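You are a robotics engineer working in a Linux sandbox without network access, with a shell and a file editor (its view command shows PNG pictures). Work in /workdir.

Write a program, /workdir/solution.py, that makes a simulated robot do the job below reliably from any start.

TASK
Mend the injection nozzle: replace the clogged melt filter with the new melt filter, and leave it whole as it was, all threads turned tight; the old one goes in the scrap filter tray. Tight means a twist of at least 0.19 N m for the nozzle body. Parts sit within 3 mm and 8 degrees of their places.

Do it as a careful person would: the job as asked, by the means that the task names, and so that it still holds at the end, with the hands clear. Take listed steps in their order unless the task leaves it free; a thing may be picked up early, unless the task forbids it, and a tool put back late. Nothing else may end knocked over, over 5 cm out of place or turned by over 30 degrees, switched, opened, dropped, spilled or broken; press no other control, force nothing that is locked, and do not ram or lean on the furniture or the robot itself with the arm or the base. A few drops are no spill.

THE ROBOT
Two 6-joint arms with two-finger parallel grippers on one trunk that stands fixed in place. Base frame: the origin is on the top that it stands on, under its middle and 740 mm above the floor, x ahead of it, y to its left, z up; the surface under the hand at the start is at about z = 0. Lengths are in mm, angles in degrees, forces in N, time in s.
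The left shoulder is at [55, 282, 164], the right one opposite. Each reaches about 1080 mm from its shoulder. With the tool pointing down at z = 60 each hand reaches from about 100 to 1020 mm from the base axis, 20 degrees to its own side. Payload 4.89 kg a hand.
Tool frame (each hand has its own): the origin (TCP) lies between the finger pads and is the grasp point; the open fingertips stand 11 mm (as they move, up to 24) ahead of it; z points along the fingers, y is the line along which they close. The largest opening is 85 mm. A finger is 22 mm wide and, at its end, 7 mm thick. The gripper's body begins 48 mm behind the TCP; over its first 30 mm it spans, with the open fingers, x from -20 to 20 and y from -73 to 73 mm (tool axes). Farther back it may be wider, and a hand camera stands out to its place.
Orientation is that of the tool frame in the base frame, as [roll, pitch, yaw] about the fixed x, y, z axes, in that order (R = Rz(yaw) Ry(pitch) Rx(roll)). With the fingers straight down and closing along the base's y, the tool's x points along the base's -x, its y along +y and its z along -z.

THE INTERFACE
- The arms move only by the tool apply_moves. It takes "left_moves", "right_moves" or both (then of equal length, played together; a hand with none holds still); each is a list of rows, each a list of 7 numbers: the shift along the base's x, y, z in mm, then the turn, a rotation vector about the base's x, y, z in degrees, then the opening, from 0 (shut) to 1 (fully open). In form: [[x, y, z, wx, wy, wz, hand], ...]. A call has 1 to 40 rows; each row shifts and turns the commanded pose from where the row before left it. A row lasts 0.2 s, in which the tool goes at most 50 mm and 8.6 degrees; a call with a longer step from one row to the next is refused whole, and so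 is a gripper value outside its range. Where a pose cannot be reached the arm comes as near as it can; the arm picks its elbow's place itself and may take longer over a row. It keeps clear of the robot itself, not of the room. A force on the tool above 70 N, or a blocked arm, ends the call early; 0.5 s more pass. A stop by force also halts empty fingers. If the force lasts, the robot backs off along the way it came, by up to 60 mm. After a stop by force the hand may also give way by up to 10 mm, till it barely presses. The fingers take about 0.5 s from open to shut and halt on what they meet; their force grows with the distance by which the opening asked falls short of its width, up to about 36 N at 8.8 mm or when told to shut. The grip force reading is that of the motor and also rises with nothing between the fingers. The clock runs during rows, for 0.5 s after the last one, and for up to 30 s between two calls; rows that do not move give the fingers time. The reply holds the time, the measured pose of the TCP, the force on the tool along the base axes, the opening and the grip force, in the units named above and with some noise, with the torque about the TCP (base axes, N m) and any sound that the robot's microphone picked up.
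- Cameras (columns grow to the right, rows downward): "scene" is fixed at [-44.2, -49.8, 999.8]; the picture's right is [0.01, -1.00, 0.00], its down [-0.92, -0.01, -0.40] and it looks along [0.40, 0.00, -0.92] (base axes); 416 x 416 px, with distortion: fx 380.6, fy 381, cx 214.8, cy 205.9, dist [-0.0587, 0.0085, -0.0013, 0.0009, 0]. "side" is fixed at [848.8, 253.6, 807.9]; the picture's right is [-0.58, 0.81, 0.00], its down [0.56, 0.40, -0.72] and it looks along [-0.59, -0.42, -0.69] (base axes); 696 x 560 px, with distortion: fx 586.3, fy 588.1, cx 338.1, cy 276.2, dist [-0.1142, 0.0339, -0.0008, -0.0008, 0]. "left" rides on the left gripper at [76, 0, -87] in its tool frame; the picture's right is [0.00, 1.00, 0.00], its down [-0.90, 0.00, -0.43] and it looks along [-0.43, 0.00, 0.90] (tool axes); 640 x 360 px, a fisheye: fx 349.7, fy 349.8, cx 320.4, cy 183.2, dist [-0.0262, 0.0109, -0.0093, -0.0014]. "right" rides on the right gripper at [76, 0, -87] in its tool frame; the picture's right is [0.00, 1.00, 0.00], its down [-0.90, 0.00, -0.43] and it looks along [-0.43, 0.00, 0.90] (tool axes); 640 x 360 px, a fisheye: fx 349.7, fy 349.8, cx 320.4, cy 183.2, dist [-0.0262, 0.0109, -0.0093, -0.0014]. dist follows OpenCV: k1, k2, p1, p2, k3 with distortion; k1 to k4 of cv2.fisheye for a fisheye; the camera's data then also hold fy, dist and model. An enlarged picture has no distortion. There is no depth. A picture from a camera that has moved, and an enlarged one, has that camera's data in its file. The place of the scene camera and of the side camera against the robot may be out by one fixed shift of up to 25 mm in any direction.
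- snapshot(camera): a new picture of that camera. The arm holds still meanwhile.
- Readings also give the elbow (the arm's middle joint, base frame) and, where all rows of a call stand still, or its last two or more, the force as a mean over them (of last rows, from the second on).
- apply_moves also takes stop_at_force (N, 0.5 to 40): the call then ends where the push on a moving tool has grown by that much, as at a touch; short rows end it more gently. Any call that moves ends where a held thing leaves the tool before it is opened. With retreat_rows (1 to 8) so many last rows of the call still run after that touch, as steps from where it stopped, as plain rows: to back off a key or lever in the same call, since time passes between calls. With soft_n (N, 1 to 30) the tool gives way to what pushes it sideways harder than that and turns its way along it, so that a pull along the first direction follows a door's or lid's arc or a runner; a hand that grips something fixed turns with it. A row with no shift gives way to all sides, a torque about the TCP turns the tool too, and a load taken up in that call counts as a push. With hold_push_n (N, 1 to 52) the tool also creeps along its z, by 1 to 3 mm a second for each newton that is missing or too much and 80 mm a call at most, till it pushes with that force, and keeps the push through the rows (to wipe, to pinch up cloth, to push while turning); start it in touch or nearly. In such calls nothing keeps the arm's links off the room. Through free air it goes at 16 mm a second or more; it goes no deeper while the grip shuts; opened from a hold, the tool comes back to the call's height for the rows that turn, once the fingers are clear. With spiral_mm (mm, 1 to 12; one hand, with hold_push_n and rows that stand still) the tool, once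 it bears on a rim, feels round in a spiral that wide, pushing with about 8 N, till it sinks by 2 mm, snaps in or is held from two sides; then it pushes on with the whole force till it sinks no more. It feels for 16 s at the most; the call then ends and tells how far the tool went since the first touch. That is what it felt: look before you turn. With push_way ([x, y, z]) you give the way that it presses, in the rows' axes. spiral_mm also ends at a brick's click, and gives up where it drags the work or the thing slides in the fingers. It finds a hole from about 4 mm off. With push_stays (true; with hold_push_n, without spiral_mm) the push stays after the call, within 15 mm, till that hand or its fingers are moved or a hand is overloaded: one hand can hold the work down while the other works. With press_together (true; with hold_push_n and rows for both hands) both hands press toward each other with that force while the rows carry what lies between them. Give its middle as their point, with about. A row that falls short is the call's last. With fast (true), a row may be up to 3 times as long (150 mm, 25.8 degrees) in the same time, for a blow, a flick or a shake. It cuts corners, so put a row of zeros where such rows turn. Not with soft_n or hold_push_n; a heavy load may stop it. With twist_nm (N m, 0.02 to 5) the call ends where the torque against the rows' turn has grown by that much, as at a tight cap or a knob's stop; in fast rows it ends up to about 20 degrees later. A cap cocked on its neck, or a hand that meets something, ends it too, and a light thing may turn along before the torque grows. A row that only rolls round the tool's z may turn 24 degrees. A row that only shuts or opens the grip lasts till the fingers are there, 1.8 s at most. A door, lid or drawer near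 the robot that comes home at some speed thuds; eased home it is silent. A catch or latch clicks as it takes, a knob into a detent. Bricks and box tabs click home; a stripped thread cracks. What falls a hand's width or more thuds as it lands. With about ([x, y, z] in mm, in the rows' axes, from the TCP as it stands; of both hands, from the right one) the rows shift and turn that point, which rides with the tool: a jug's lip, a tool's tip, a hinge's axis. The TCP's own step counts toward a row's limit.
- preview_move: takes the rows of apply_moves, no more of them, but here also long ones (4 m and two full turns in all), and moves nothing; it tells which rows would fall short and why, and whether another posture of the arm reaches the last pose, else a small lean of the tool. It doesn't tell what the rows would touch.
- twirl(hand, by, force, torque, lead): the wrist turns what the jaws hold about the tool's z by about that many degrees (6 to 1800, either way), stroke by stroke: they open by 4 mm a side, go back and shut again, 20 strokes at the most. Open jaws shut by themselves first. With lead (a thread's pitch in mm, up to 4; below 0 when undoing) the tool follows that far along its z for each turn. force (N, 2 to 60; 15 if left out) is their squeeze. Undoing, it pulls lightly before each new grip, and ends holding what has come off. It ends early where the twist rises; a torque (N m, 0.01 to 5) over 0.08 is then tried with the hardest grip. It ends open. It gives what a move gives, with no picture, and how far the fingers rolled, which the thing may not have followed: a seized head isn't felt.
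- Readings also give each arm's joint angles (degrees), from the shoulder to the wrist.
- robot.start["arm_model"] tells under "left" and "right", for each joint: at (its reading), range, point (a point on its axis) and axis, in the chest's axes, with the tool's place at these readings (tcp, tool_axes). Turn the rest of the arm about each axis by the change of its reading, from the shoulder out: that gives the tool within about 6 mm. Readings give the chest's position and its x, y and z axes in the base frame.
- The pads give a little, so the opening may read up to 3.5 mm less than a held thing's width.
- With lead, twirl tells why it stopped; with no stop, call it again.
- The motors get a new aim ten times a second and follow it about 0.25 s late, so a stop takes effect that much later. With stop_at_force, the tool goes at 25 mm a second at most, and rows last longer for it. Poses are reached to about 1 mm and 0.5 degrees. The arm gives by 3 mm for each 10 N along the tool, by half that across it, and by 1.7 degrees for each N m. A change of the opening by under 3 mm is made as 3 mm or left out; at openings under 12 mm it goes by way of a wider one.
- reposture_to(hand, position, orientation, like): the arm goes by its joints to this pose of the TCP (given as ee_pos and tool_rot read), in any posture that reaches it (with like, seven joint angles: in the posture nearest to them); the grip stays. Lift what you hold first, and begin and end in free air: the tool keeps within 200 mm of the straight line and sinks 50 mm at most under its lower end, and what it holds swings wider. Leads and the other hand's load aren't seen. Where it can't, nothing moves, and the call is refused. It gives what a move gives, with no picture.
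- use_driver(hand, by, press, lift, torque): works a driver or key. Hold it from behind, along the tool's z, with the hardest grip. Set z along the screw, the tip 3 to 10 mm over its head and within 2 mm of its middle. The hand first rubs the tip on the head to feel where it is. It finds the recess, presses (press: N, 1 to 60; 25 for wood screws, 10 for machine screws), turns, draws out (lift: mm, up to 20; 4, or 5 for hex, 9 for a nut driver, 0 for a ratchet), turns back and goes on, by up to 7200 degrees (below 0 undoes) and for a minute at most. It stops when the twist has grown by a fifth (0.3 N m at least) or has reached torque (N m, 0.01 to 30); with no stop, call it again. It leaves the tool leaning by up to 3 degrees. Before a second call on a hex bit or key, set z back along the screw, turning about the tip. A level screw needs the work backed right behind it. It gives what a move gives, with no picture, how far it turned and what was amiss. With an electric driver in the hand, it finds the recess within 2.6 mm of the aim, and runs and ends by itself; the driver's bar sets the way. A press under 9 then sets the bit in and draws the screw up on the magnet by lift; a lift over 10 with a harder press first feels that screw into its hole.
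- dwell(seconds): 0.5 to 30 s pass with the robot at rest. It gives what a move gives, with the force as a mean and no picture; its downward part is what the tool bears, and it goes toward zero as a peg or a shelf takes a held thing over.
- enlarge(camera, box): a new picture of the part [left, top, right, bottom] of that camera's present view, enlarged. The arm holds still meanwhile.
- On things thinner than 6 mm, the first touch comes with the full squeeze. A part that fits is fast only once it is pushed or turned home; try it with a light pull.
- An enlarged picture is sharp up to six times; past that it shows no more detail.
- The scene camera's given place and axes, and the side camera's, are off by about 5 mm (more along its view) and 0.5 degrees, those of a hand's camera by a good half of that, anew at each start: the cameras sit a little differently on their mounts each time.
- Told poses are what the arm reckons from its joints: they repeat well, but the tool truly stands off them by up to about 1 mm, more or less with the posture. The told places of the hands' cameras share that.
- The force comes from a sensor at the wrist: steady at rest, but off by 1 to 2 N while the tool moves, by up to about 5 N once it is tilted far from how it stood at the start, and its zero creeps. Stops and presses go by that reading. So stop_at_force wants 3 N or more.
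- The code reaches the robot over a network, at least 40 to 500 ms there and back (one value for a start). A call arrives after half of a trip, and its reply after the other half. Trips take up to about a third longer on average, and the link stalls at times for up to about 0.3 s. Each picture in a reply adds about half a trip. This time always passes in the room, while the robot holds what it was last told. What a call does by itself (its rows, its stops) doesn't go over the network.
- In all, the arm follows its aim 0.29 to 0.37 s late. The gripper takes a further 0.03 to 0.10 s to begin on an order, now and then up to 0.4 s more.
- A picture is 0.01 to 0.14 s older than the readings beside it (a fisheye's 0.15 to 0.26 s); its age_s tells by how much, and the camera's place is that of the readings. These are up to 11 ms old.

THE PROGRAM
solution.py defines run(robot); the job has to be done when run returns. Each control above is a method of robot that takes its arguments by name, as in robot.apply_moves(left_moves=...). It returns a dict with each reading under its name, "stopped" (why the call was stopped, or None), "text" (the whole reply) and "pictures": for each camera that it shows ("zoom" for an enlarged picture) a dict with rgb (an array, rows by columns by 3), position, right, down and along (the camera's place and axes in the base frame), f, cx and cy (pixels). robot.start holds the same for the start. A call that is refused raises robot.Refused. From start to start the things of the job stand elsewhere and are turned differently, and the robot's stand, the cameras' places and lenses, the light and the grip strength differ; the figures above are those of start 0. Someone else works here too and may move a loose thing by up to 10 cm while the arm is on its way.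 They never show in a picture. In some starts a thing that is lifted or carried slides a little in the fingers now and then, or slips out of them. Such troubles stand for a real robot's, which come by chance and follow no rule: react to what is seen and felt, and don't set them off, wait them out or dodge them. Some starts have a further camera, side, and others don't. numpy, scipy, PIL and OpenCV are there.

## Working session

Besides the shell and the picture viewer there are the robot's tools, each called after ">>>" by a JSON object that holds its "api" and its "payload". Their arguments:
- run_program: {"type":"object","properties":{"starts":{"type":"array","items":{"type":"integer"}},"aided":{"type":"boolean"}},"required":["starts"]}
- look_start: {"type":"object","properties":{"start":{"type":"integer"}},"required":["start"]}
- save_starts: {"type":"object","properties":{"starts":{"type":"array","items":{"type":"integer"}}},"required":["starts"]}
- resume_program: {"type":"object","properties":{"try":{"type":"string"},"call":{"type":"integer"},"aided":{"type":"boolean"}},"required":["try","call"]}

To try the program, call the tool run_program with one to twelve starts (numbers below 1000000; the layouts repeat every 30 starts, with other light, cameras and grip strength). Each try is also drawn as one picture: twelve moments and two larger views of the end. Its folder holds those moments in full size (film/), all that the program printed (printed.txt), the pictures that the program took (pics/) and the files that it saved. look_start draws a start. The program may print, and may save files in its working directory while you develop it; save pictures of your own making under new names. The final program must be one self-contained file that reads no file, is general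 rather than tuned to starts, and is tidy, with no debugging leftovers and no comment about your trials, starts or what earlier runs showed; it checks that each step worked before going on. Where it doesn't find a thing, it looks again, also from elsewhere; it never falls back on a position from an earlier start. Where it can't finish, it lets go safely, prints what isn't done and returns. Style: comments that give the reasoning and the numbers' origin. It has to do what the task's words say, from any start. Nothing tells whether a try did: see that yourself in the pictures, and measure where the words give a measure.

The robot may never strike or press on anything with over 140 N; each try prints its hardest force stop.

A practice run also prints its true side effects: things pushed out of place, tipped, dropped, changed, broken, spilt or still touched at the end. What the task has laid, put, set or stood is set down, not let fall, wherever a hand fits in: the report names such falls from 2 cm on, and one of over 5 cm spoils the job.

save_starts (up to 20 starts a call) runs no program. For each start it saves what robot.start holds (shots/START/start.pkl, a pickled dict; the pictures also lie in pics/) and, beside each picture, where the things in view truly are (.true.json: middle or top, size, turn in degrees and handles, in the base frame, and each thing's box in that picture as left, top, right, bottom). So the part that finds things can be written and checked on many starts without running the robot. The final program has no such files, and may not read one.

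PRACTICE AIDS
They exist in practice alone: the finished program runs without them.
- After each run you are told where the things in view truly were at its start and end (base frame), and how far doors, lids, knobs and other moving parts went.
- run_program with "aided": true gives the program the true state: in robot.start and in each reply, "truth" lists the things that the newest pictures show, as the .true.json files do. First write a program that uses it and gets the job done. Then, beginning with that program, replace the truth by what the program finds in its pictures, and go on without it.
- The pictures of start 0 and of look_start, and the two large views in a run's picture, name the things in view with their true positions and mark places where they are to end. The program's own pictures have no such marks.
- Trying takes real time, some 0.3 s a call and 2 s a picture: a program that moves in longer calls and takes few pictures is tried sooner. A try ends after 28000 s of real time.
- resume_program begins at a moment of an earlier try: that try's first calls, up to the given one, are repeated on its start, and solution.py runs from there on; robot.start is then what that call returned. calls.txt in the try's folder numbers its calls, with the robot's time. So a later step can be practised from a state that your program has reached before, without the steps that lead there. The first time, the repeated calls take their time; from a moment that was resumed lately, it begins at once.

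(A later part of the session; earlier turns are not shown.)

View /workdir/v/a.png

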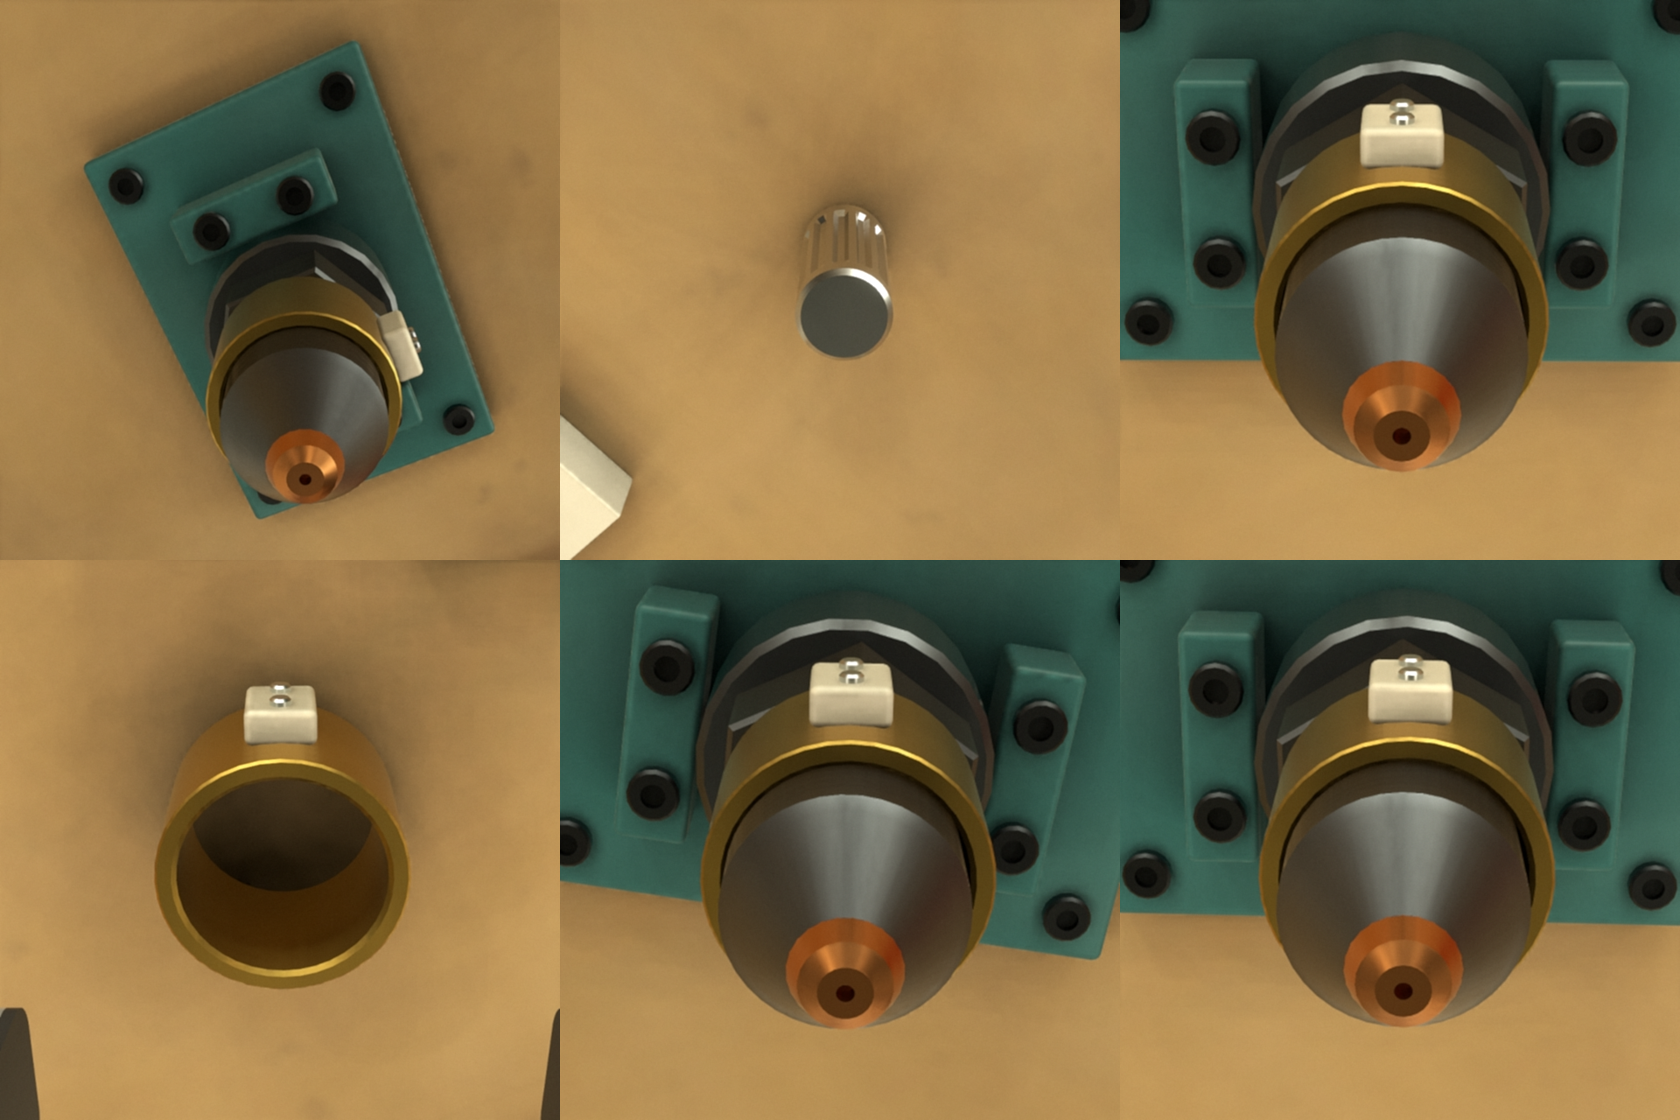

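>>> {"api": "run_program", "payload": {"starts": [144,145,146,147,148,149,150,151,152,153,154,155]}}

```text
start 144: the program ran to its end; ended at 422 s after 182 calls; force stops 0; side effects: none; picture: runs/052_start144/film.png
truly, at the start (base frame, mm): new melt filter middle [336.0, -108.0, 23.0], turned -170.0 degrees; heater band middle [247.0, -90.0, 78.0], turned -90.0 degrees; nozzle body middle [250.0, -90.0, 85.0], turned -90.0 degrees; scrap top [172.0, 103.0, 4.0], turned -64.0 degrees; nozzle leaflet middle [524.0, -218.0, 133.0], turned -92.0 degrees; brass bush middle [526.0, 390.0, 15.0], turned -180.0 degrees; parts bin middle [600.0, 430.0, 60.0], turned -89.0 degrees
truly, at the end (base frame, mm): new melt filter middle [250.0, -90.0, 65.0], turned -176.0 degrees; heater band middle [247.0, -90.0, 78.0], turned -90.0 degrees; nozzle body middle [250.0, -90.0, 85.0], turned -90.0 degrees; clogged melt filter middle [174.0, 105.0, 27.0], turned -74.0 degrees; scrap top [172.0, 103.0, 4.0], turned -64.0 degrees; nozzle leaflet middle [524.0, -218.0, 133.0], turned -92.0 degrees; parts bin middle [600.0, 430.0, 60.0], turned -89.0 degrees; brass bush middle [526.0, 390.0, 15.0], turned -180.0 degrees; brass bush middle [524.0, 429.0, 15.0], turned -180.0 degrees

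start 145: the program ran to its end; ended at 438 s after 227 calls; force stops 0; side effects: none; picture: runs/052_start145/film.png
truly, at the start (base frame, mm): new melt filter middle [222.0, -381.0, 23.0], turned 104.0 degrees; heater band middle [297.0, -140.0, 78.0], turned -90.0 degrees; nozzle body middle [300.0, -140.0, 85.0], turned -90.0 degrees; scrap top [213.0, 96.0, 4.0], turned -102.0 degrees; nozzle leaflet middle [494.0, -180.0, 133.0], turned -78.0 degrees; sealing ring middle [591.0, -632.0, 8.0], turned 180.0 degrees; parts bin middle [650.0, -660.0, 60.0], turned -89.0 degrees; sealing ring middle [651.0, -632.0, 8.0], turned 180.0 degrees; sealing ring middle [589.0, -686.0, 8.0], turned 180.0 degrees
truly, at the end (base frame, mm): new melt filter middle [300.0, -140.0, 65.0], turned 120.0 degrees; heater band middle [297.0, -140.0, 78.0], turned -90.0 degrees; nozzle body middle [300.0, -140.0, 85.0], turned -88.0 degrees; clogged melt filter middle [216.0, 95.0, 27.0], turned -79.0 degrees; scrap top [213.0, 96.0, 4.0], turned -102.0 degrees; brass bush middle [576.0, 340.0, 15.0], turned 180.0 degrees; parts bin middle [650.0, 380.0, 60.0], turned -89.0 degrees; brass bush middle [574.0, 379.0, 15.0], turned 180.0 degrees; brass bush middle [574.0, 420.0, 15.0], turned 180.0 degrees

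start 146: the program ran to its end; ended at 360 s after 186 calls; force stops 0; side effects: none; picture: runs/052_start146/film.png
truly, at the start (base frame, mm): new melt filter middle [291.0, -126.0, 23.0], turned -14.0 degrees; heater band middle [297.0, -40.0, 78.0], turned -90.0 degrees; nozzle body middle [300.0, -40.0, 85.0], turned -90.0 degrees; scrap top [165.0, 137.0, 4.0], turned -106.0 degrees; nozzle leaflet middle [488.0, -16.0, 133.0], turned -100.0 degrees; sealing ring middle [591.0, -532.0, 8.0], turned 180.0 degrees; parts bin middle [650.0, -560.0, 60.0], turned -89.0 degrees; sealing ring middle [651.0, -532.0, 8.0], turned 180.0 degrees; filter block middle [290.0, -240.0, 9.0], turned -90.0 degrees; sealing ring middle [589.0, -586.0, 8.0], turned 180.0 degrees; sealing ring middle [649.0, -588.0, 8.0], turned 180.0 degrees
truly, at the end (base frame, mm): new melt filter middle [300.0, -40.0, 65.0], turned -9.0 degrees; heater band middle [297.0, -41.0, 78.0], turned -90.0 degrees; nozzle body middle [300.0, -40.0, 85.0], turned -87.0 degrees; clogged melt filter middle [168.0, 137.0, 27.0], turned -86.0 degrees; scrap top [165.0, 137.0, 4.0], turned -106.0 degrees; sealing ring middle [591.0, -532.0, 8.0], turned 180.0 degrees; parts bin middle [650.0, -560.0, 60.0], turned -89.0 degrees; sealing ring middle [651.0, -532.0, 8.0], turned 180.0 degrees; filter block middle [290.0, -240.0, 9.0], turned -90.0 degrees; nozzle leaflet middle [488.0, -16.0, 133.0], turned -100.0 degrees; sealing ring middle [589.0, -586.0, 8.0], turned 180.0 degrees; sealing ring middle [649.0, -588.0, 8.0], turned 180.0 degrees

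start 147: the program ran to its end; ended at 369 s after 184 calls; force stops 0; side effects: none; picture: runs/052_start147/film.png
truly, at the start (base frame, mm): new melt filter middle [150.0, -122.0, 23.0], turned -4.0 degrees; heater band middle [247.0, -90.0, 78.0], turned -90.0 degrees; nozzle body middle [250.0, -90.0, 85.0], turned -90.0 degrees; scrap top [135.0, 96.0, 4.0], turned -54.0 degrees; nozzle leaflet middle [523.0, -41.0, 133.0], turned -102.0 degrees; parts bin middle [600.0, -610.0, 60.0], turned -89.0 degrees; sealing ring middle [601.0, -581.0, 8.0], turned 180.0 degrees; sealing ring middle [541.0, -582.0, 8.0], turned 180.0 degrees; sealing ring middle [599.0, -638.0, 8.0], turned 180.0 degrees; sealing ring middle [539.0, -636.0, 8.0], turned 180.0 degrees
truly, at the end (base frame, mm): new melt filter middle [250.0, -90.0, 65.0], turned 6.0 degrees; heater band middle [247.0, -90.0, 78.0], turned -91.0 degrees; nozzle body middle [250.0, -90.0, 85.0], turned -87.0 degrees; clogged melt filter middle [138.0, 97.0, 27.0], turned -87.0 degrees; scrap top [135.0, 96.0, 4.0], turned -54.0 degrees; parts bin middle [600.0, 430.0, 60.0], turned -89.0 degrees; nozzle leaflet middle [523.0, -41.0, 133.0], turned -102.0 degrees; brass bush middle [526.0, 390.0, 15.0], turned 180.0 degrees; brass bush middle [524.0, 429.0, 15.0], turned 180.0 degrees

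start 148: the program ran to its end; ended at 415 s after 189 calls; force stops 0; side effects: none; picture: runs/052_start148/film.png
truly, at the start (base frame, mm): new melt filter middle [261.0, -190.0, 23.0], turned -159.0 degrees; heater band middle [297.0, -90.0, 78.0], turned -90.0 degrees; nozzle body middle [300.0, -90.0, 85.0], turned -90.0 degrees; scrap top [250.0, 127.0, 4.0], turned -93.0 degrees; nozzle leaflet middle [476.0, -37.0, 133.0], turned -97.0 degrees; sealing ring middle [591.0, -582.0, 8.0], turned -180.0 degrees; parts bin middle [650.0, -610.0, 60.0], turned -89.0 degrees; sealing ring middle [652.0, -581.0, 8.0], turned 180.0 degrees; sealing ring middle [590.0, -636.0, 8.0], turned -180.0 degrees; filter block middle [290.0, -290.0, 9.0], turned -90.0 degrees; sealing ring middle [649.0, -638.0, 8.0], turned 180.0 degrees
truly, at the end (base frame, mm): heater band middle [297.0, -89.0, 78.0], turned -91.0 degrees; nozzle body middle [300.0, -90.0, 85.0], turned -90.0 degrees; clogged melt filter middle [254.0, 124.0, 27.0], turned -75.0 degrees; scrap top [250.0, 127.0, 4.0], turned -93.0 degrees; brass bush middle [576.0, 390.0, 15.0], turned -180.0 degrees; nozzle leaflet middle [476.0, -37.0, 133.0], turned -97.0 degrees; parts bin middle [650.0, 430.0, 60.0], turned -89.0 degrees

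start 149: the program ran to its end; ended at 373 s after 187 calls; force stops 0; side effects: none; picture: runs/052_start149/film.png
truly, at the start (base frame, mm): new melt filter middle [281.0, -237.0, 23.0], turned -164.0 degrees; heater band middle [247.0, -140.0, 78.0], turned -90.0 degrees; nozzle body middle [250.0, -140.0, 85.0], turned -90.0 degrees; scrap top [156.0, 62.0, 4.0], turned -126.0 degrees; nozzle leaflet middle [422.0, -89.0, 133.0], turned -93.0 degrees; parts bin middle [600.0, -660.0, 60.0], turned -89.0 degrees; sealing ring middle [541.0, -632.0, 8.0], turned 180.0 degrees; sealing ring middle [539.0, -686.0, 8.0], turned 180.0 degrees; sealing ring middle [601.0, -631.0, 8.0], turned 180.0 degrees; sealing ring middle [599.0, -688.0, 8.0], turned 180.0 degrees; scrap filter tray middle [156.0, 62.0, 13.0], turned -126.0 degrees
truly, at the end (base frame, mm): new melt filter middle [250.0, -140.0, 65.0], turned -162.0 degrees; heater band middle [247.0, -140.0, 78.0], turned -90.0 degrees; nozzle body middle [250.0, -140.0, 85.0], turned -91.0 degrees; clogged melt filter middle [158.0, 64.0, 27.0], turned -85.0 degrees; scrap top [156.0, 62.0, 4.0], turned -126.0 degrees; parts bin middle [600.0, 380.0, 60.0], turned -89.0 degrees; nozzle leaflet middle [422.0, -89.0, 133.0], turned -93.0 degrees; brass bush middle [524.0, 420.0, 15.0], turned 180.0 degrees; brass bush middle [576.0, 422.0, 15.0], turned 180.0 degrees

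start 150: the program ran to its end; ended at 382 s after 184 calls; force stops 0; side effects: none; picture: runs/052_start150/film.png
truly, at the start (base frame, mm): new melt filter middle [313.0, 41.0, 23.0], turned -177.0 degrees; heater band middle [297.0, -40.0, 78.0], turned -90.0 degrees; nozzle body middle [300.0, -40.0, 85.0], turned -90.0 degrees; scrap top [205.0, 104.0, 4.0], turned -79.0 degrees; nozzle leaflet middle [468.0, -115.0, 133.0], turned -96.0 degrees; filter block middle [290.0, -240.0, 9.0], turned -90.0 degrees
truly, at the end (base frame, mm): new melt filter middle [300.0, -40.0, 65.0], turned 174.0 degrees; heater band middle [297.0, -40.0, 78.0], turned -91.0 degrees; nozzle body middle [300.0, -40.0, 85.0], turned -91.0 degrees; clogged melt filter middle [204.0, 102.0, 27.0], turned -85.0 degrees; scrap top [205.0, 104.0, 4.0], turned -79.0 degrees; nozzle leaflet middle [468.0, -115.0, 133.0], turned -96.0 degrees; filter block middle [290.0, -240.0, 9.0], turned -90.0 degrees

start 151: the program ran to its end; ended at 353 s after 180 calls; force stops 0; side effects: none; picture: runs/052_start151/film.png
truly, at the start (base frame, mm): new melt filter middle [377.0, -147.0, 23.0], turned -50.0 degrees; heater band middle [297.0, -90.0, 78.0], turned -90.0 degrees; nozzle body middle [300.0, -90.0, 85.0], turned -90.0 degrees; scrap top [248.0, 101.0, 4.0], turned -89.0 degrees; parts bin middle [650.0, -610.0, 60.0], turned -89.0 degrees; nozzle leaflet middle [608.0, -67.0, 133.0], turned -77.0 degrees; sealing ring middle [651.0, -582.0, 8.0], turned 180.0 degrees; sealing ring middle [591.0, -582.0, 8.0], turned 180.0 degrees; sealing ring middle [589.0, -636.0, 8.0], turned 180.0 degrees; sealing ring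 middle [649.0, -638.0, 8.0], turned 180.0 degrees; scrap filter tray middle [248.0, 101.0, 13.0], turned -89.0 degrees
truly, at the end (base frame, mm): new melt filter middle [300.0, -90.0, 65.0], turned -53.0 degrees; heater band middle [297.0, -90.0, 78.0], turned -90.0 degrees; nozzle body middle [300.0, -90.0, 85.0], turned -90.0 degrees; clogged melt filter middle [251.0, 101.0, 27.0], turned -77.0 degrees; scrap top [248.0, 101.0, 4.0], turned -89.0 degrees; parts bin middle [650.0, -610.0, 60.0], turned -89.0 degrees; sealing ring middle [651.0, -582.0, 8.0], turned 180.0 degrees; sealing ring middle [591.0, -582.0, 8.0], turned 180.0 degrees; sealing ring middle [589.0, -636.0, 8.0], turned 180.0 degrees; sealing ring middle [649.0, -638.0, 8.0], turned 180.0 degrees; brass bush middle [576.0, 390.0, 15.0], turned 180.0 degrees; parts bin middle [650.0, 430.0, 60.0], turned -89.0 degrees

start 152: the program ran to its end; ended at 384 s after 184 calls; force stops 0; side effects: none; picture: runs/052_start152/film.png
truly, at the start (base frame, mm): new melt filter middle [147.0, -33.0, 23.0], turned 106.0 degrees; heater band middle [247.0, 10.0, 78.0], turned -90.0 degrees; nozzle body middle [250.0, 10.0, 85.0], turned -90.0 degrees; scrap top [163.0, 179.0, 4.0], turned -86.0 degrees; nozzle leaflet middle [452.0, 36.0, 133.0], turned -100.0 degrees; brass bush middle [526.0, 490.0, 15.0], turned 180.0 degrees; parts bin middle [600.0, 530.0, 60.0], turned -89.0 degrees; brass bush middle [524.0, 529.0, 15.0], turned 180.0 degrees; filter block middle [240.0, -190.0, 9.0], turned -90.0 degrees
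truly, at the end (base frame, mm): new melt filter middle [250.0, 10.0, 65.0], turned 121.0 degrees; heater band middle [247.0, 10.0, 78.0], turned -93.0 degrees; nozzle body middle [250.0, 10.0, 85.0], turned -86.0 degrees; clogged melt filter middle [165.0, 177.0, 27.0], turned -79.0 degrees; scrap top [163.0, 179.0, 4.0], turned -86.0 degrees; nozzle leaflet middle [452.0, 36.0, 133.0], turned -100.0 degrees

start 153: the program ran to its end; ended at 387 s after 179 calls; force stops 0; side effects: none; picture: runs/052_start153/film.png
truly, at the start (base frame, mm): new melt filter middle [238.0, -120.0, 23.0], turned 147.0 degrees; heater band middle [247.0, -40.0, 78.0], turned -90.0 degrees; nozzle body middle [250.0, -40.0, 85.0], turned -90.0 degrees; scrap top [169.0, 213.0, 4.0], turned -100.0 degrees; nozzle leaflet middle [553.0, -42.0, 133.0], turned -71.0 degrees; filter block middle [240.0, -240.0, 9.0], turned -90.0 degrees; sealing ring middle [541.0, -532.0, 8.0], turned 180.0 degrees; parts bin middle [600.0, -560.0, 60.0], turned -89.0 degrees
truly, at the end (base frame, mm): new melt filter middle [250.0, -40.0, 65.0], turned 154.0 degrees; heater band middle [247.0, -41.0, 78.0], turned -89.0 degrees; nozzle body middle [250.0, -40.0, 85.0], turned -87.0 degrees; clogged melt filter middle [166.0, 192.0, 27.0], turned -70.0 degrees; scrap top [169.0, 212.0, 4.0], turned -100.0 degrees; nozzle leaflet middle [553.0, -42.0, 133.0], turned -71.0 degrees; filter block middle [240.0, -240.0, 9.0], turned -90.0 degrees; sealing ring middle [541.0, -532.0, 8.0], turned 180.0 degrees; parts bin middle [600.0, -560.0, 60.0], turned -89.0 degrees

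start 154: the program ran to its end; ended at 401 s after 192 calls; force stops 0; side effects: none; picture: runs/052_start154/film.png
truly, at the start (base frame, mm): new melt filter middle [218.0, -98.0, 23.0], turned 108.0 degrees; heater band middle [247.0, 10.0, 78.0], turned -90.0 degrees; nozzle body middle [250.0, 10.0, 85.0], turned -90.0 degrees; scrap top [105.0, 122.0, 4.0], turned -67.0 degrees; nozzle leaflet middle [451.0, 93.0, 133.0], turned -73.0 degrees; brass bush middle [526.0, 490.0, 15.0], turned 180.0 degrees; parts bin middle [600.0, 530.0, 60.0], turned -89.0 degrees; brass bush middle [524.0, 529.0, 15.0], turned 180.0 degrees; brass bush middle [524.0, 570.0, 15.0], turned 180.0 degrees
truly, at the end (base frame, mm): new melt filter middle [250.0, 9.0, 65.0], turned 119.0 degrees; heater band middle [247.0, 10.0, 78.0], turned -91.0 degrees; nozzle body middle [250.0, 10.0, 85.0], turned -88.0 degrees; clogged melt filter middle [105.0, 124.0, 27.0], turned -98.0 degrees; scrap top [105.0, 122.0, 4.0], turned -67.0 degrees; nozzle leaflet middle [451.0, 93.0, 133.0], turned -73.0 degrees

start 155: the program ran to its end; ended at 377 s after 187 calls; force stops 0; side effects: none; picture: runs/052_start155/film.png
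truly, at the start (base frame, mm): new melt filter middle [719.0, 412.0, 23.0], turned 17.0 degrees; heater band middle [853.0, 190.0, 78.0], turned 90.0 degrees; nozzle body middle [850.0, 190.0, 85.0], turned 90.0 degrees; scrap top [988.0, 38.0, 4.0], turned 112.0 degrees; parts bin middle [500.0, 710.0, 60.0], turned 91.0 degrees; sealing ring middle [559.0, 682.0, 8.0], turned 0.0 degrees; sealing ring middle [498.0, 681.0, 8.0], turned 0.0 degrees; nozzle leaflet middle [626.0, 151.0, 133.0], turned 110.0 degrees; sealing ring middle [560.0, 736.0, 8.0], turned 0.0 degrees; sealing ring middle [501.0, 738.0, 8.0], turned 0.0 degrees
truly, at the end (base frame, mm): new melt filter middle [850.0, 190.0, 65.0], turned 0.0 degrees; heater band middle [853.0, 190.0, 78.0], turned 91.0 degrees; nozzle body middle [850.0, 190.0, 85.0], turned 89.0 degrees; clogged melt filter middle [987.0, 41.0, 27.0], turned 63.0 degrees; scrap top [988.0, 38.0, 4.0], turned 112.0 degrees; nozzle leaflet middle [626.0, 151.0, 133.0], turned 110.0 degrees; parts bin middle [500.0, -330.0, 60.0], turned 91.0 degrees; brass bush middle [574.0, -290.0, 15.0], turned 0.0 degrees; brass bush middle [576.0, -329.0, 15.0], turned 0.0 degrees; brass bush middle [524.0, -372.0, 15.0], turned 0.0 degrees; brass bush middle [576.0, -371.0, 15.0], turned 0.0 degrees
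```

```bash
cd /workdir && grep -nE "open\(|np\.load|pickle|truth|log\(|imwrite|print\(" solution.py; echo ---; grep -niE "#.*(start|trial|run |runs|tried|earlier|debug)" solution.py; echo ---; python3 -m pyflakes solution.py 2>&1 | head; sed -n 176,790p solution.py | head -330
```

```text
138:            r, g, b = np.log(cv2.GaussianBlur(self.rgb.astype(np.float32), (0, 0), 0.8) + 6).transpose(2, 0, 1)
159:        blur = 0.7 * 1.15 ** round(math.log(max(blur / 0.7, 1), 1.15))
162:            image = np.log(cv2.GaussianBlur(self.rgb.astype(np.float32), (0, 0), blur) + 12)
1785:        print("Stopped because %s. Not done: %s." % (why, "; ".join(words for _, words in steps)))
---
931:            # A cramped start or end is forgiven, as long as the room grows by a millimetre with each step from it.
1162:        for view in views:  # the table is plain, so only spots with edges near them need be tried
---
python3.13: No module named pyflakes


# Things known by their colours. A pattern is a list of (material, weight, points in the thing's axes).

def rectangle(half_u, half_v, z, step):
    """Points along the edge of a level rectangle."""
    u = np.linspace(-half_u, half_u, int(2 * half_u / step) + 2)
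    v = np.linspace(-half_v, half_v, int(2 * half_v / step) + 2)[1:-1]
    return np.vstack([grid(u, [-half_v, half_v], [z]), grid([-half_u, half_u], v, [z])])


def on_board(points):
    """From (across, down) on the leaflet's sheet to its own axes: 420 x 303 mm, leaning back 30 degrees."""
    across, down = np.asarray(points, float).T
    return np.column_stack([across - 210, 55 - 0.5 * down, 263 - 0.866 * down])


PLATE = [("teal", 1.0, rectangle(56, 36, 11, 18)),  # 124 x 84 mm, 11 mm thick
         ("table", 0.6, rectangle(74, 54, 0, 30)),
         ("teal", -0.6, rectangle(70, 50, 8, 24)),
         ("teal", -0.2, grid([-10, 10], [-10, 10], [50]))]
SCREWED = [("teal", 1.0, np.vstack([grid([-59, -45, 45, 59], [-32, 32], [12]),  # the same plate, by its four screws
                                    grid([-52, 52], [-39, -25, 25, 39], [12])])),
           ("teal", -1.0, grid([-54.5, -49.5, 49.5, 54.5], [-34.5, -29.5, 29.5, 34.5], [13])),
           ("teal", -0.5, rectangle(65, 45, 8, 20))]
TRAY = [("red", 1.0, np.vstack([rectangle(63, 43, 24, 20), rectangle(62, 42, 1, 20), rectangle(30, 15, 4, 30)])),
        ("red", -0.5, rectangle(73, 53, 12, 20))]  # 130 x 90 x 25 mm
BLOCK = [("paper", 1.0, np.vstack([rectangle(41, 16, 18, 10), grid([0], [-8, 0, 8], [18])])),  # 90 x 40 x 18 mm
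         ("table", 0.7, rectangle(57, 32, 5, 16)),
         ("paper", -0.5, rectangle(53, 28, 12, 16))]
# The leaflet is blank paper between its drawings, with none round it and the table in front.
DRAWINGS = on_board(np.vstack([[(35, 108), (119, 108), (77, 125), (176, 261), (248, 261), (212, 279)],
                               grid([297, 320, 376, 400], [204, 236, 268])]))  # the pictures of the teal plate
LEAFLET = [("teal", 0.3, DRAWINGS), ("paper", -0.4, DRAWINGS),
           ("paper", 0.8, on_board(np.vstack([grid([12, 142, 275], [55, 110, 160, 215, 285]),
                                              grid([408], [75, 115, 155]), grid([60, 170, 250], [190]),
                                              grid([310, 370], [15, 294]), grid([100, 180], [65])]))),
           ("paper", -0.3, on_board(np.vstack([grid([-12, 432], np.linspace(20, 290, 6)),
                                               grid(np.linspace(10, 410, 8), [-14, 320])]))),
           ("table", 0.3, on_board(grid(np.linspace(10, 410, 8), [325])))]


def shown(views, material, points):
    """How well points (rows, columns, 3) fit a material, over the views that show them."""
    total, count = 0.0, 0.0
    for view in views:
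        uv = view.pixels(points)
        clear = view.read(view.clear, uv)
        total, count = total + clear * view.read(view.colour(material), uv), count + clear
    return total / np.maximum(count, 1)


def pattern_score(views, pattern, poses):
    """Fit of a pattern at poses (x, y, yaw), about 1 where it is seen whole."""
    scores = []
    for part in np.array_split(poses, len(poses) // 5000 + 1):
        axes = turn("z", part[:, 2]).transpose(0, 2, 1).astype(np.float32)
        origin = (part * (1, 1, 0))[:, None].astype(np.float32)
        scores.append(sum(weight * shown(views, material, points.astype(np.float32) @ axes + origin).mean(1)
                          for material, weight, points in pattern))
    return np.concatenate(scores) / sum(max(weight, 0) for _, weight, _ in pattern)


def peaks(poses, scores, count, apart):
    """The best poses that lie well apart from each other."""
    found, scores = [], scores.copy()
    while len(found) < count and np.isfinite(scores.max()):
        found.append(poses[np.argmax(scores)])
        scores[np.linalg.norm(poses[:, :2] - found[-1][:2], axis=1) < apart] = -np.inf
    return found


def climb(score, pose, steps, rounds):
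    """Search round a pose on ever finer grids; returns the best pose and its score."""
    steps = np.array(steps, float)
    for _ in range(rounds):
        poses = pose + grid(*[span(2 * s, s) if s else [0] for s in steps])
        scores = score(poses)
        pose = poses[scores > scores.max() - 1e-4].mean(0)  # colour scores have flat tops
        steps /= 2
    return pose, float(scores.max())


def find_pattern(views, pattern, centre, reach, yaws, step=12):
    """Best (x, y, yaw) of a pattern within reach of a centre, and its score."""
    def score(poses):
        return pattern_score(views, pattern, poses)

    poses = grid(centre[0] + span(reach, step), centre[1] + span(reach, step), yaws)
    turn_step = (yaws[1] - yaws[0]) / 2
    return max((climb(score, pose, (step / 2, step / 2, turn_step), 3)
                for pose in peaks(poses, score(poses), 5, 3 * step)), key=lambda found: found[1])


def shoved(views, pattern, place):
    """The place of a light thing that may have been pushed: the known one, unless another fits clearly better."""
    if place is None:
        return None
    found, score = find_pattern(views, pattern, place, 100, place[2] + span(40, 10), 10)
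    return found if score > max(0.45, pattern_score(views, pattern, place[None])[0] + 0.1) else place


# Round parts are known by their outlines, since polished metal takes on the colours around it.

class Outline:
    """The edges that a turned part shows.

    rings: (radius, height over the foot, facing), facing +1 or -1 for a rim that is seen whole from the
    top or from the foot, and 0 for one of which only the near half shows. walls: pairs of (radius, height).
    """

    def __init__(self, rings, walls=(), count=20):
        angles = (np.arange(count) + 0.5) * 2 * np.pi / count
        rows = [(r, h, a, facing, 0, 0) for r, h, facing in rings for a in angles]
        rows += [(r, h, side, 0, 1, (b[0] - a[0]) / (b[1] - a[1])) for a, b in walls for side in (-1, 1)
                 for r, h in np.linspace(a, b, max(3, (b[1] - a[1]) // 4))]
        self.radius, self.height, self.angle, self.facing, wall, self.flare = np.array(rows, np.float32).T
        self.wall = wall > 0

    def score(self, view, feet, axes, blur):
        """Mean agreement (-1 to 1) of the picture's edges with the part, for each foot and axis; blur in mm."""
        feet, axes = (np.array(a, np.float32) for a in np.broadcast_arrays(feet, axes))
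        blur *= view.scale(feet.mean(0) + axes.mean(0) * self.height.max())
        return np.concatenate([self.agreement(view, feet[i:i + 1000], axes[i:i + 1000], blur)
                               for i in range(0, len(feet), 1000)])

    def agreement(self, view, feet, axes, blur):
        sight = view.origin.astype(np.float32) - feet
        above = (sight * axes).sum(1, keepdims=True)
        near = sight - above * axes
        away = np.linalg.norm(near, axis=1, keepdims=True) + 1e-6
        near /= away
        side = np.cross(axes, near)
        grazing = (self.radius + self.flare * (above - self.height)) / away  # cosine of a wall's outline
        angle = np.where(self.wall, self.angle * np.arccos(np.clip(grazing, -1, 1)), self.angle)
        cos, sin = np.cos(angle)[..., None], np.sin(angle)[..., None]
        axes, near, side = axes[:, None], near[:, None], side[:, None]
        outward = cos * near + sin * side
        points = feet[:, None] + self.height[:, None] * axes + self.radius[:, None] * outward
        tangents = np.where(self.wall[:, None], axes + self.flare[:, None] * outward, cos * side - sin * near)
        agreement, clear = view.along_edges(points, tangents, blur)
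        seen = np.where(self.wall, np.abs(grazing) < 0.7,
                        (cos[..., 0] * away > self.radius) | (self.facing * (above - self.height) > 0))
        # What is out of sight is left out, but can make up only a third of the whole.
        clear *= seen
        return (agreement * clear).sum(1) / np.maximum(clear.sum(1), 0.67 * seen.sum(1) + 1)

    def find(self, view, foot, reach):
        """Foot of the standing part within reach of a guess, at the same height, and its score."""
        def score(feet, blur=0.3):
            return self.score(view, feet, UP, blur)

        feet = foot + grid(span(reach, 1), span(reach, 1), [0])
        return max((climb(score, guess, (0.5, 0.5, 0), 3) for guess in peaks(feet, score(feet, 0.6), 4, 2.5)),
                   key=lambda found: found[1])


class Part:
    """One of the loose parts, in mm. It is gripped across its width, with the TCP at height grip over its foot,
    or round its waist when it lies. On the fixture its foot has to pass an edge at height rim, then drops to
    height rest, and ends at height seat.

    A pose of a part is (x, y, z of its middle, compass direction and elevation of its axis).
    """

    def __init__(self, name, outlines, material, width, radius, height, grip, waist, rim, rest, seat,
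                 reversible=False):
        self.name, (self.upright, self.side_on), self.material = name, outlines, material
        self.width, self.radius, self.height, self.grip, self.waist = width, radius, height, grip, waist
        self.rim, self.rest, self.seat, self.reversible = rim, rest, seat, reversible
        self.foot = None  # None while it is held or lost
        self.lost_at = None
        self.axis = UP
        self.yaw, self.yaw_score = 0.0, 0.0  # the score tells how well the yaw showed at the last look

    def stand(self, xy, z):
        self.foot, self.axis = np.array([xy[0], xy[1], z], float), UP

    @property
    def top(self):
        return self.foot + self.height * self.axis

    @property
    def lying(self):
        return self.axis[2] < 0.99

    @property
    def middle(self):
        return self.foot + self.height / 2 * self.axis

    def solid(self):
        toward, lean = bearing(self.axis)
        return Solid(self.middle, (0, 0, self.height / 2), self.radius, turn("z", toward) @ turn("y", lean))

    def across(self, pose):
        """The size of the part between the fingers of a hand at a pose."""
        return self.height if abs(self.axis @ tool_axes(pose)[:, 1]) > 0.7 else self.width

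    def feet_and_axes(self, poses):
        toward, up = np.radians(poses[..., 3]), np.radians(poses[..., 4])
        axes = np.stack([np.cos(up) * np.cos(toward), np.cos(up) * np.sin(toward), np.sin(up)], -1)
        return poses[..., :3] - axes * self.height / 2, axes

    def shows(self, view, material, poses):
        """How much of the part's length has a material's colour, for each pose."""
        feet, axes = self.feet_and_axes(poses)
        spine = feet[:, None] + axes[:, None] * np.linspace(0.1, 0.9, 7)[:, None] * self.height
        return shown([view], material, spine).mean(1)

    def scores(self, views, poses, blur):
        """Fit of poses, all more or less standing or all more or less lying, to each view."""
        standing = poses[:, 4].mean() > 45
        outline = self.upright if standing else self.side_on
        scores = np.array([outline.score(view, *self.feet_and_axes(poses), blur) for view in views])
        # Any straight edge looks like a side of a lying part, but its back has a colour of its own.
        # The sides of standing metal only mirror the table.
        if self.material == "burnt" or not standing:
            scores *= ramp(np.array([self.shows(view, self.material, poses) for view in views]), 0.1, 0.8)
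        return scores

    def fit(self, views, middle, propped):
        """The pose within about 15 mm of a guess that explains close-ups from two sides best, and its score.

        A part stands or lies flat on the table, unless it may be propped up on something.
        """
        compass = np.arange(0, 360, 15)
        kinds = [([(0, 90)], self.height / 2, (0, 0), 0), (grid(compass, [0]), self.width / 2, (2, 0.4), 0)]
        if propped:  # more freedom always fits a little better, hence the handicap
            kinds += [(grid(compass, slants), None, (2, 2), 0.06) for slants in ([15, 35], [55, 70])]
        found = []
        for slants, height, slack, handicap in kinds:
            spots = (middle + grid(span(15, 5), span(15, 5), span(10, 5)) if propped
                     else at_height(middle + grid(span(18, 2), span(18, 2), [0]), height))
            poses = np.array([(*spot, *slant) for spot in spots for slant in slants])
            scores = self.scores(views, poses, 2).mean(0)
            for half in (poses[:, 3] < 180, poses[:, 3] >= 180):  # end for end, the body looks much alike
                for pose in peaks(poses[half], scores[half], 3, 4) if half.any() else []:
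                    for step, blur in ((2.5, 1.6), (1.5, 1.0), (0.8, 0.5), (0.8, 0.5), (0.4, 0.3))[not propped:]:
                        pose, _ = climb(lambda poses: self.scores(views, poses, blur).mean(0), pose,
                                        np.array([1, 1, 1 if propped else 0.5, *slack]) * step, 1)
                    found.append((pose, self.scores(views, pose[None], 0.3).min() - handicap))
        return max(found, key=lambda pair: pair[1])


TIP = Outline([(1.05, 90, 1), (3.4, 90, 1), (7.5, 84, 1)])
BODY = (Outline([(1.05, 90, 1), (3.4, 90, 1), (7.5, 84, 1), (17.5, 66, 0)], [((17.5, 26), (17.5, 62))]),
        Outline([(7.5, 84, 0), (17.5, 66, 0), (21.5, 0, -1)], [((17.5, 26), (17.5, 64)), ((17, 67), (4, 89))]))
BAND = [Outline([(21.4, 32, 1), (18.6, 32, 1), (21.5, 0.5, -1)], [((21.5, 3), (21.5, 29))])] * 2
FILTER = (Outline([(8, 46, 1), (9, 45, 1), (9, 1, -1)], [((9, 5), (9, 42))]),  # lying, it shows its ribs too
          Outline([(9, 45, 0), (9, 1, 0)], [((r, 7), (r, 39)) for r in (4, 8.5)], count=32))
SCREWS = grid([-52, 52], [-32, 32], [12.8])  # middles of the black heads in the plate's corners


def screw_centre(view, guess):
    """Pixel of a corner screw, the patch that is not teal, or None where it is hidden."""
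    u, v = np.meshgrid(span(8.5, 0.2), span(8.5, 0.2))
    radius = np.hypot(u, v)
    centre = np.array(guess, float)
    for _ in range(4):
        uv = view.pixels(centre + np.dstack([u, v, 0 * u]))
        redness = cv2.GaussianBlur(view.read(view.colour("redness"), uv), (0, 0), 1.5)
        paint, head = np.median(redness[(radius > 6.5) & (radius < 8.5)]), np.median(redness[radius < 3.5])
        if head - paint < 0.15 or view.read(view.clear, uv).min() < 1:
            return None
        patch = ramp((redness - paint) / (head - paint), 0.35, 0.65) * (radius < 7.5)
        centre[:2] += (patch * u).sum() / patch.sum(), (patch * v).sum() / patch.sum()
    if not 60 < patch.sum() * 0.04 < 105 or patch[radius > 6.5].mean() > 0.06:  # a 10 mm head covers 79 mm2
        return None
    return view.pixels(centre)


def fit_camera(views, plate, tip_height):
    """Camera correction and plate pose that explain the screws, and the tip, in close-ups from several poses."""
    sightings = []
    for view in views:
        rough, _ = find_pattern([view], SCREWED, plate, 14, plate[2] + span(6, 2), 2)
        sightings += [(view, screw, screw_centre(view, guess)) for screw, guess in zip(SCREWS, placed(SCREWS, rough))]
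        if tip_height:
            foot, score = TIP.find(view, np.array([*rough[:2], tip_height - 90]), 8)
            sightings.append((view, tip_height * UP, view.pixels(foot + 90 * UP) if score > 0.3 else None))
    sightings = [s for s in sightings if s[2] is not None]

    def misfit(x):
        for view in views:
            view.retrim(x[:6])
        points = placed([point for _, point, _ in sightings], x[6:])
        return np.array([(view.pixels(p) - uv) / view.scale(p) for (view, _, uv), p in zip(sightings, points)])

    if len(sightings) < 10:
        raise Failed("the fixture's screws cannot be made out")
    # Sightings are good to about 0.2 mm; a hand camera sits some 4 mm and 0.3 degrees off its told place.
    prior = np.array([4, 4, 6, 0.35, 0.35, 0.35])

    def errors(x):
        return np.concatenate([misfit(x).ravel() / 0.2, x[:6] / prior])

    def slopes(x):  # over wide steps, since the projection is in single precision
        return np.column_stack([(errors(x + step) - errors(x - step)) / 0.1 for step in 0.05 * np.eye(9)])

    x = least_squares(errors, np.concatenate([np.zeros(6), plate]), slopes, loss="soft_l1").x
    return x[:6], x[6:], float(np.median(np.linalg.norm(misfit(x), axis=1)))


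def terminal_yaw(views, foot):
    """Direction of the white terminal on a band that stands at foot, and how clearly it shows."""
    poses = grid([foot[0]], [foot[1]], np.arange(0, 360, 1.0))
    pattern = [("white", 1.0, grid([23, 25.5], [-4, -2, 0, 2, 4], [foot[2] + 23])),  # its top is 12 mm wide
               ("white", -1.0, grid([23, 25.5], [-10, -8, 8, 10], [foot[2] + 23]))]
    scores = pattern_score(views, pattern, poses)
    scores = np.convolve(np.tile(scores, 3), np.hanning(13) / 6, "same")[360:720]
    return float(np.argmax(scores)), float(scores.max())


def hexagon_yaw(view, foot):
    """Direction (0 to 60) of a corner of the upright body's hexagon, and how clearly it shows."""
    yaws = np.arange(0, 60, 0.5)
    faces = turn("z", yaws[:, None] + 30 + 60 * np.arange(6))
    spots = grid([20.5], [-9, -6, -3, 0, 3, 6, 9], [0.5, 21.5])  # a face is 23.7 mm wide and 22 mm high
    points = foot + spots @ faces.swapaxes(-1, -2)
    tangents = np.broadcast_to(faces[..., None, :, 1], points.shape)
    agreement, clear = view.along_edges(points.reshape(len(yaws), -1, 3), tangents.reshape(len(yaws), -1, 3),
                                        0.5 * view.scale(foot))
    # Faces that are turned to the camera show both edges, those at the sides only the upper one.
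    facing = ((view.origin - points) * faces[..., None, :, 0]).sum(-1) / np.linalg.norm((view.origin - foot)[:2])
    seen = clear * ramp(facing + 0.8 * (spots[:, 2] > 1), 0.1, 0.4).reshape(len(yaws), -1)
    scores = (agreement * seen).sum(1) / (seen.sum(1) + 1)
    scores = np.convolve(np.tile(scores, 3), np.hanning(13) / 6, "same")[len(yaws):-len(yaws)]
    return float(yaws[np.argmax(scores)]), float(scores.max())
```

View /workdir/runs/052_start148/film.png

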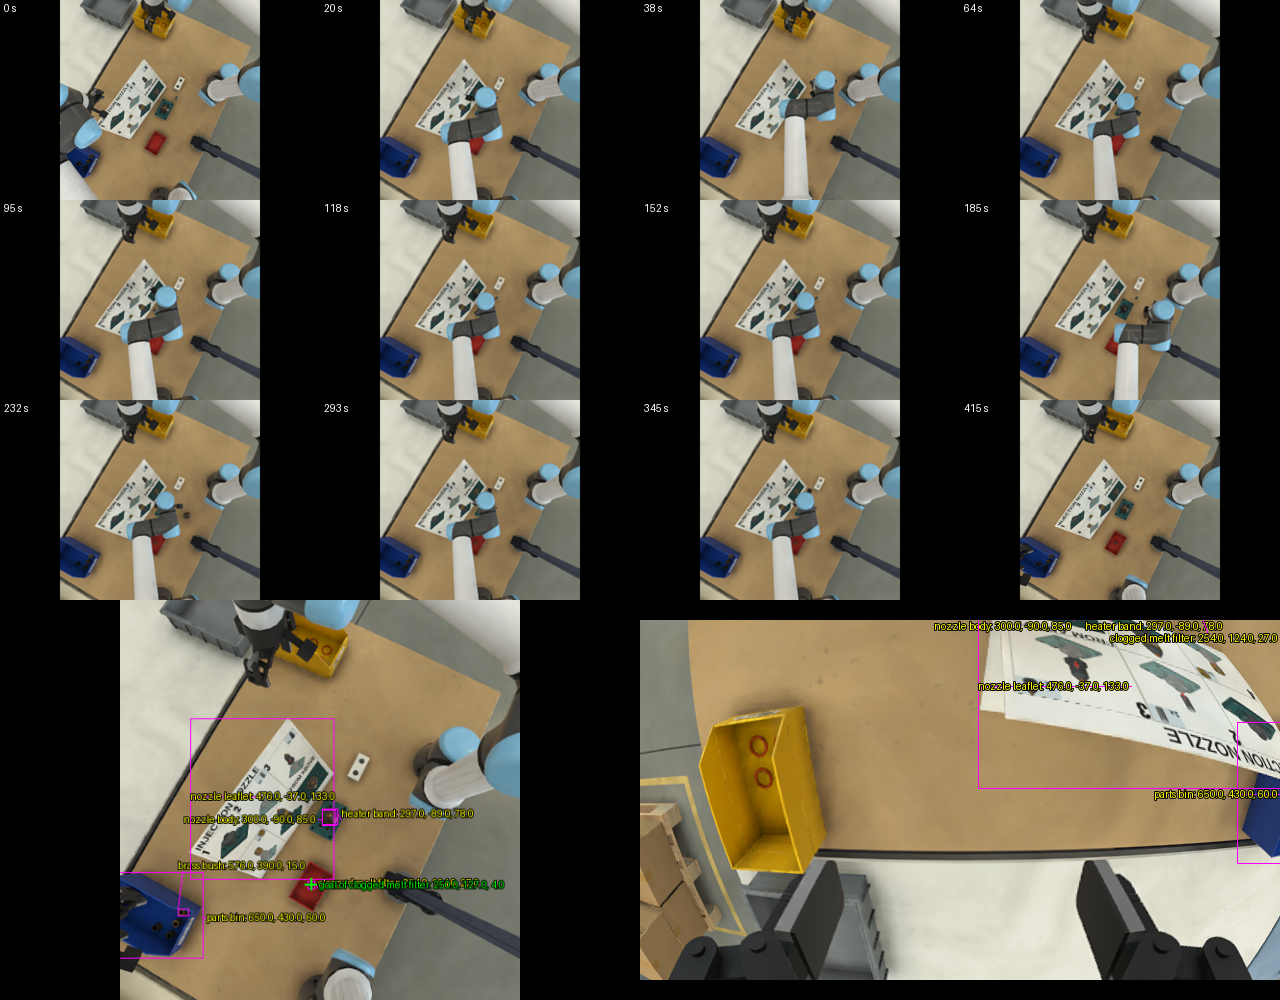

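```bash
cd /workdir && for d in runs/052_start*; do echo $d $(wc -c < $d/printed.txt); done; cat runs/052_start148/printed.txt; cat > mont.py <<'E'
import sys,glob,os
from PIL import Image, ImageDraw
d=sys.argv[1]; lo=int(sys.argv[2]); hi=int(sys.argv[3]); out=sys.argv[4]
fs=[f for f in sorted(glob.glob(d+'/pics/*_zoom.png')) if lo<=int(os.path.basename(f)[:3])<=hi]
n=len(fs); c=6; s=280
m=Image.new('RGB',(c*s,((n+c-1)//c)*s))
for k,f in enumerate(fs):
    i=Image.open(f).convert('RGB'); i.thumbnail((s,s)); ImageDraw.Draw(i).text((4,4),os.path.basename(f)[:3],fill=(255,255,255))
    m.paste(i,(s*(k%c),s*(k//c)))
m.save(out)
E
python3 mont.py runs/052_start148 30 400 v/a.png; python3 mont.py runs/052_start145 30 400 v/b.png
```

```text
runs/052_start144 0
runs/052_start145 0
runs/052_start146 0
runs/052_start147 0
runs/052_start148 0
runs/052_start149 0
runs/052_start150 0
runs/052_start151 0
runs/052_start152 0
runs/052_start153 0
runs/052_start154 0
runs/052_start155 0
```

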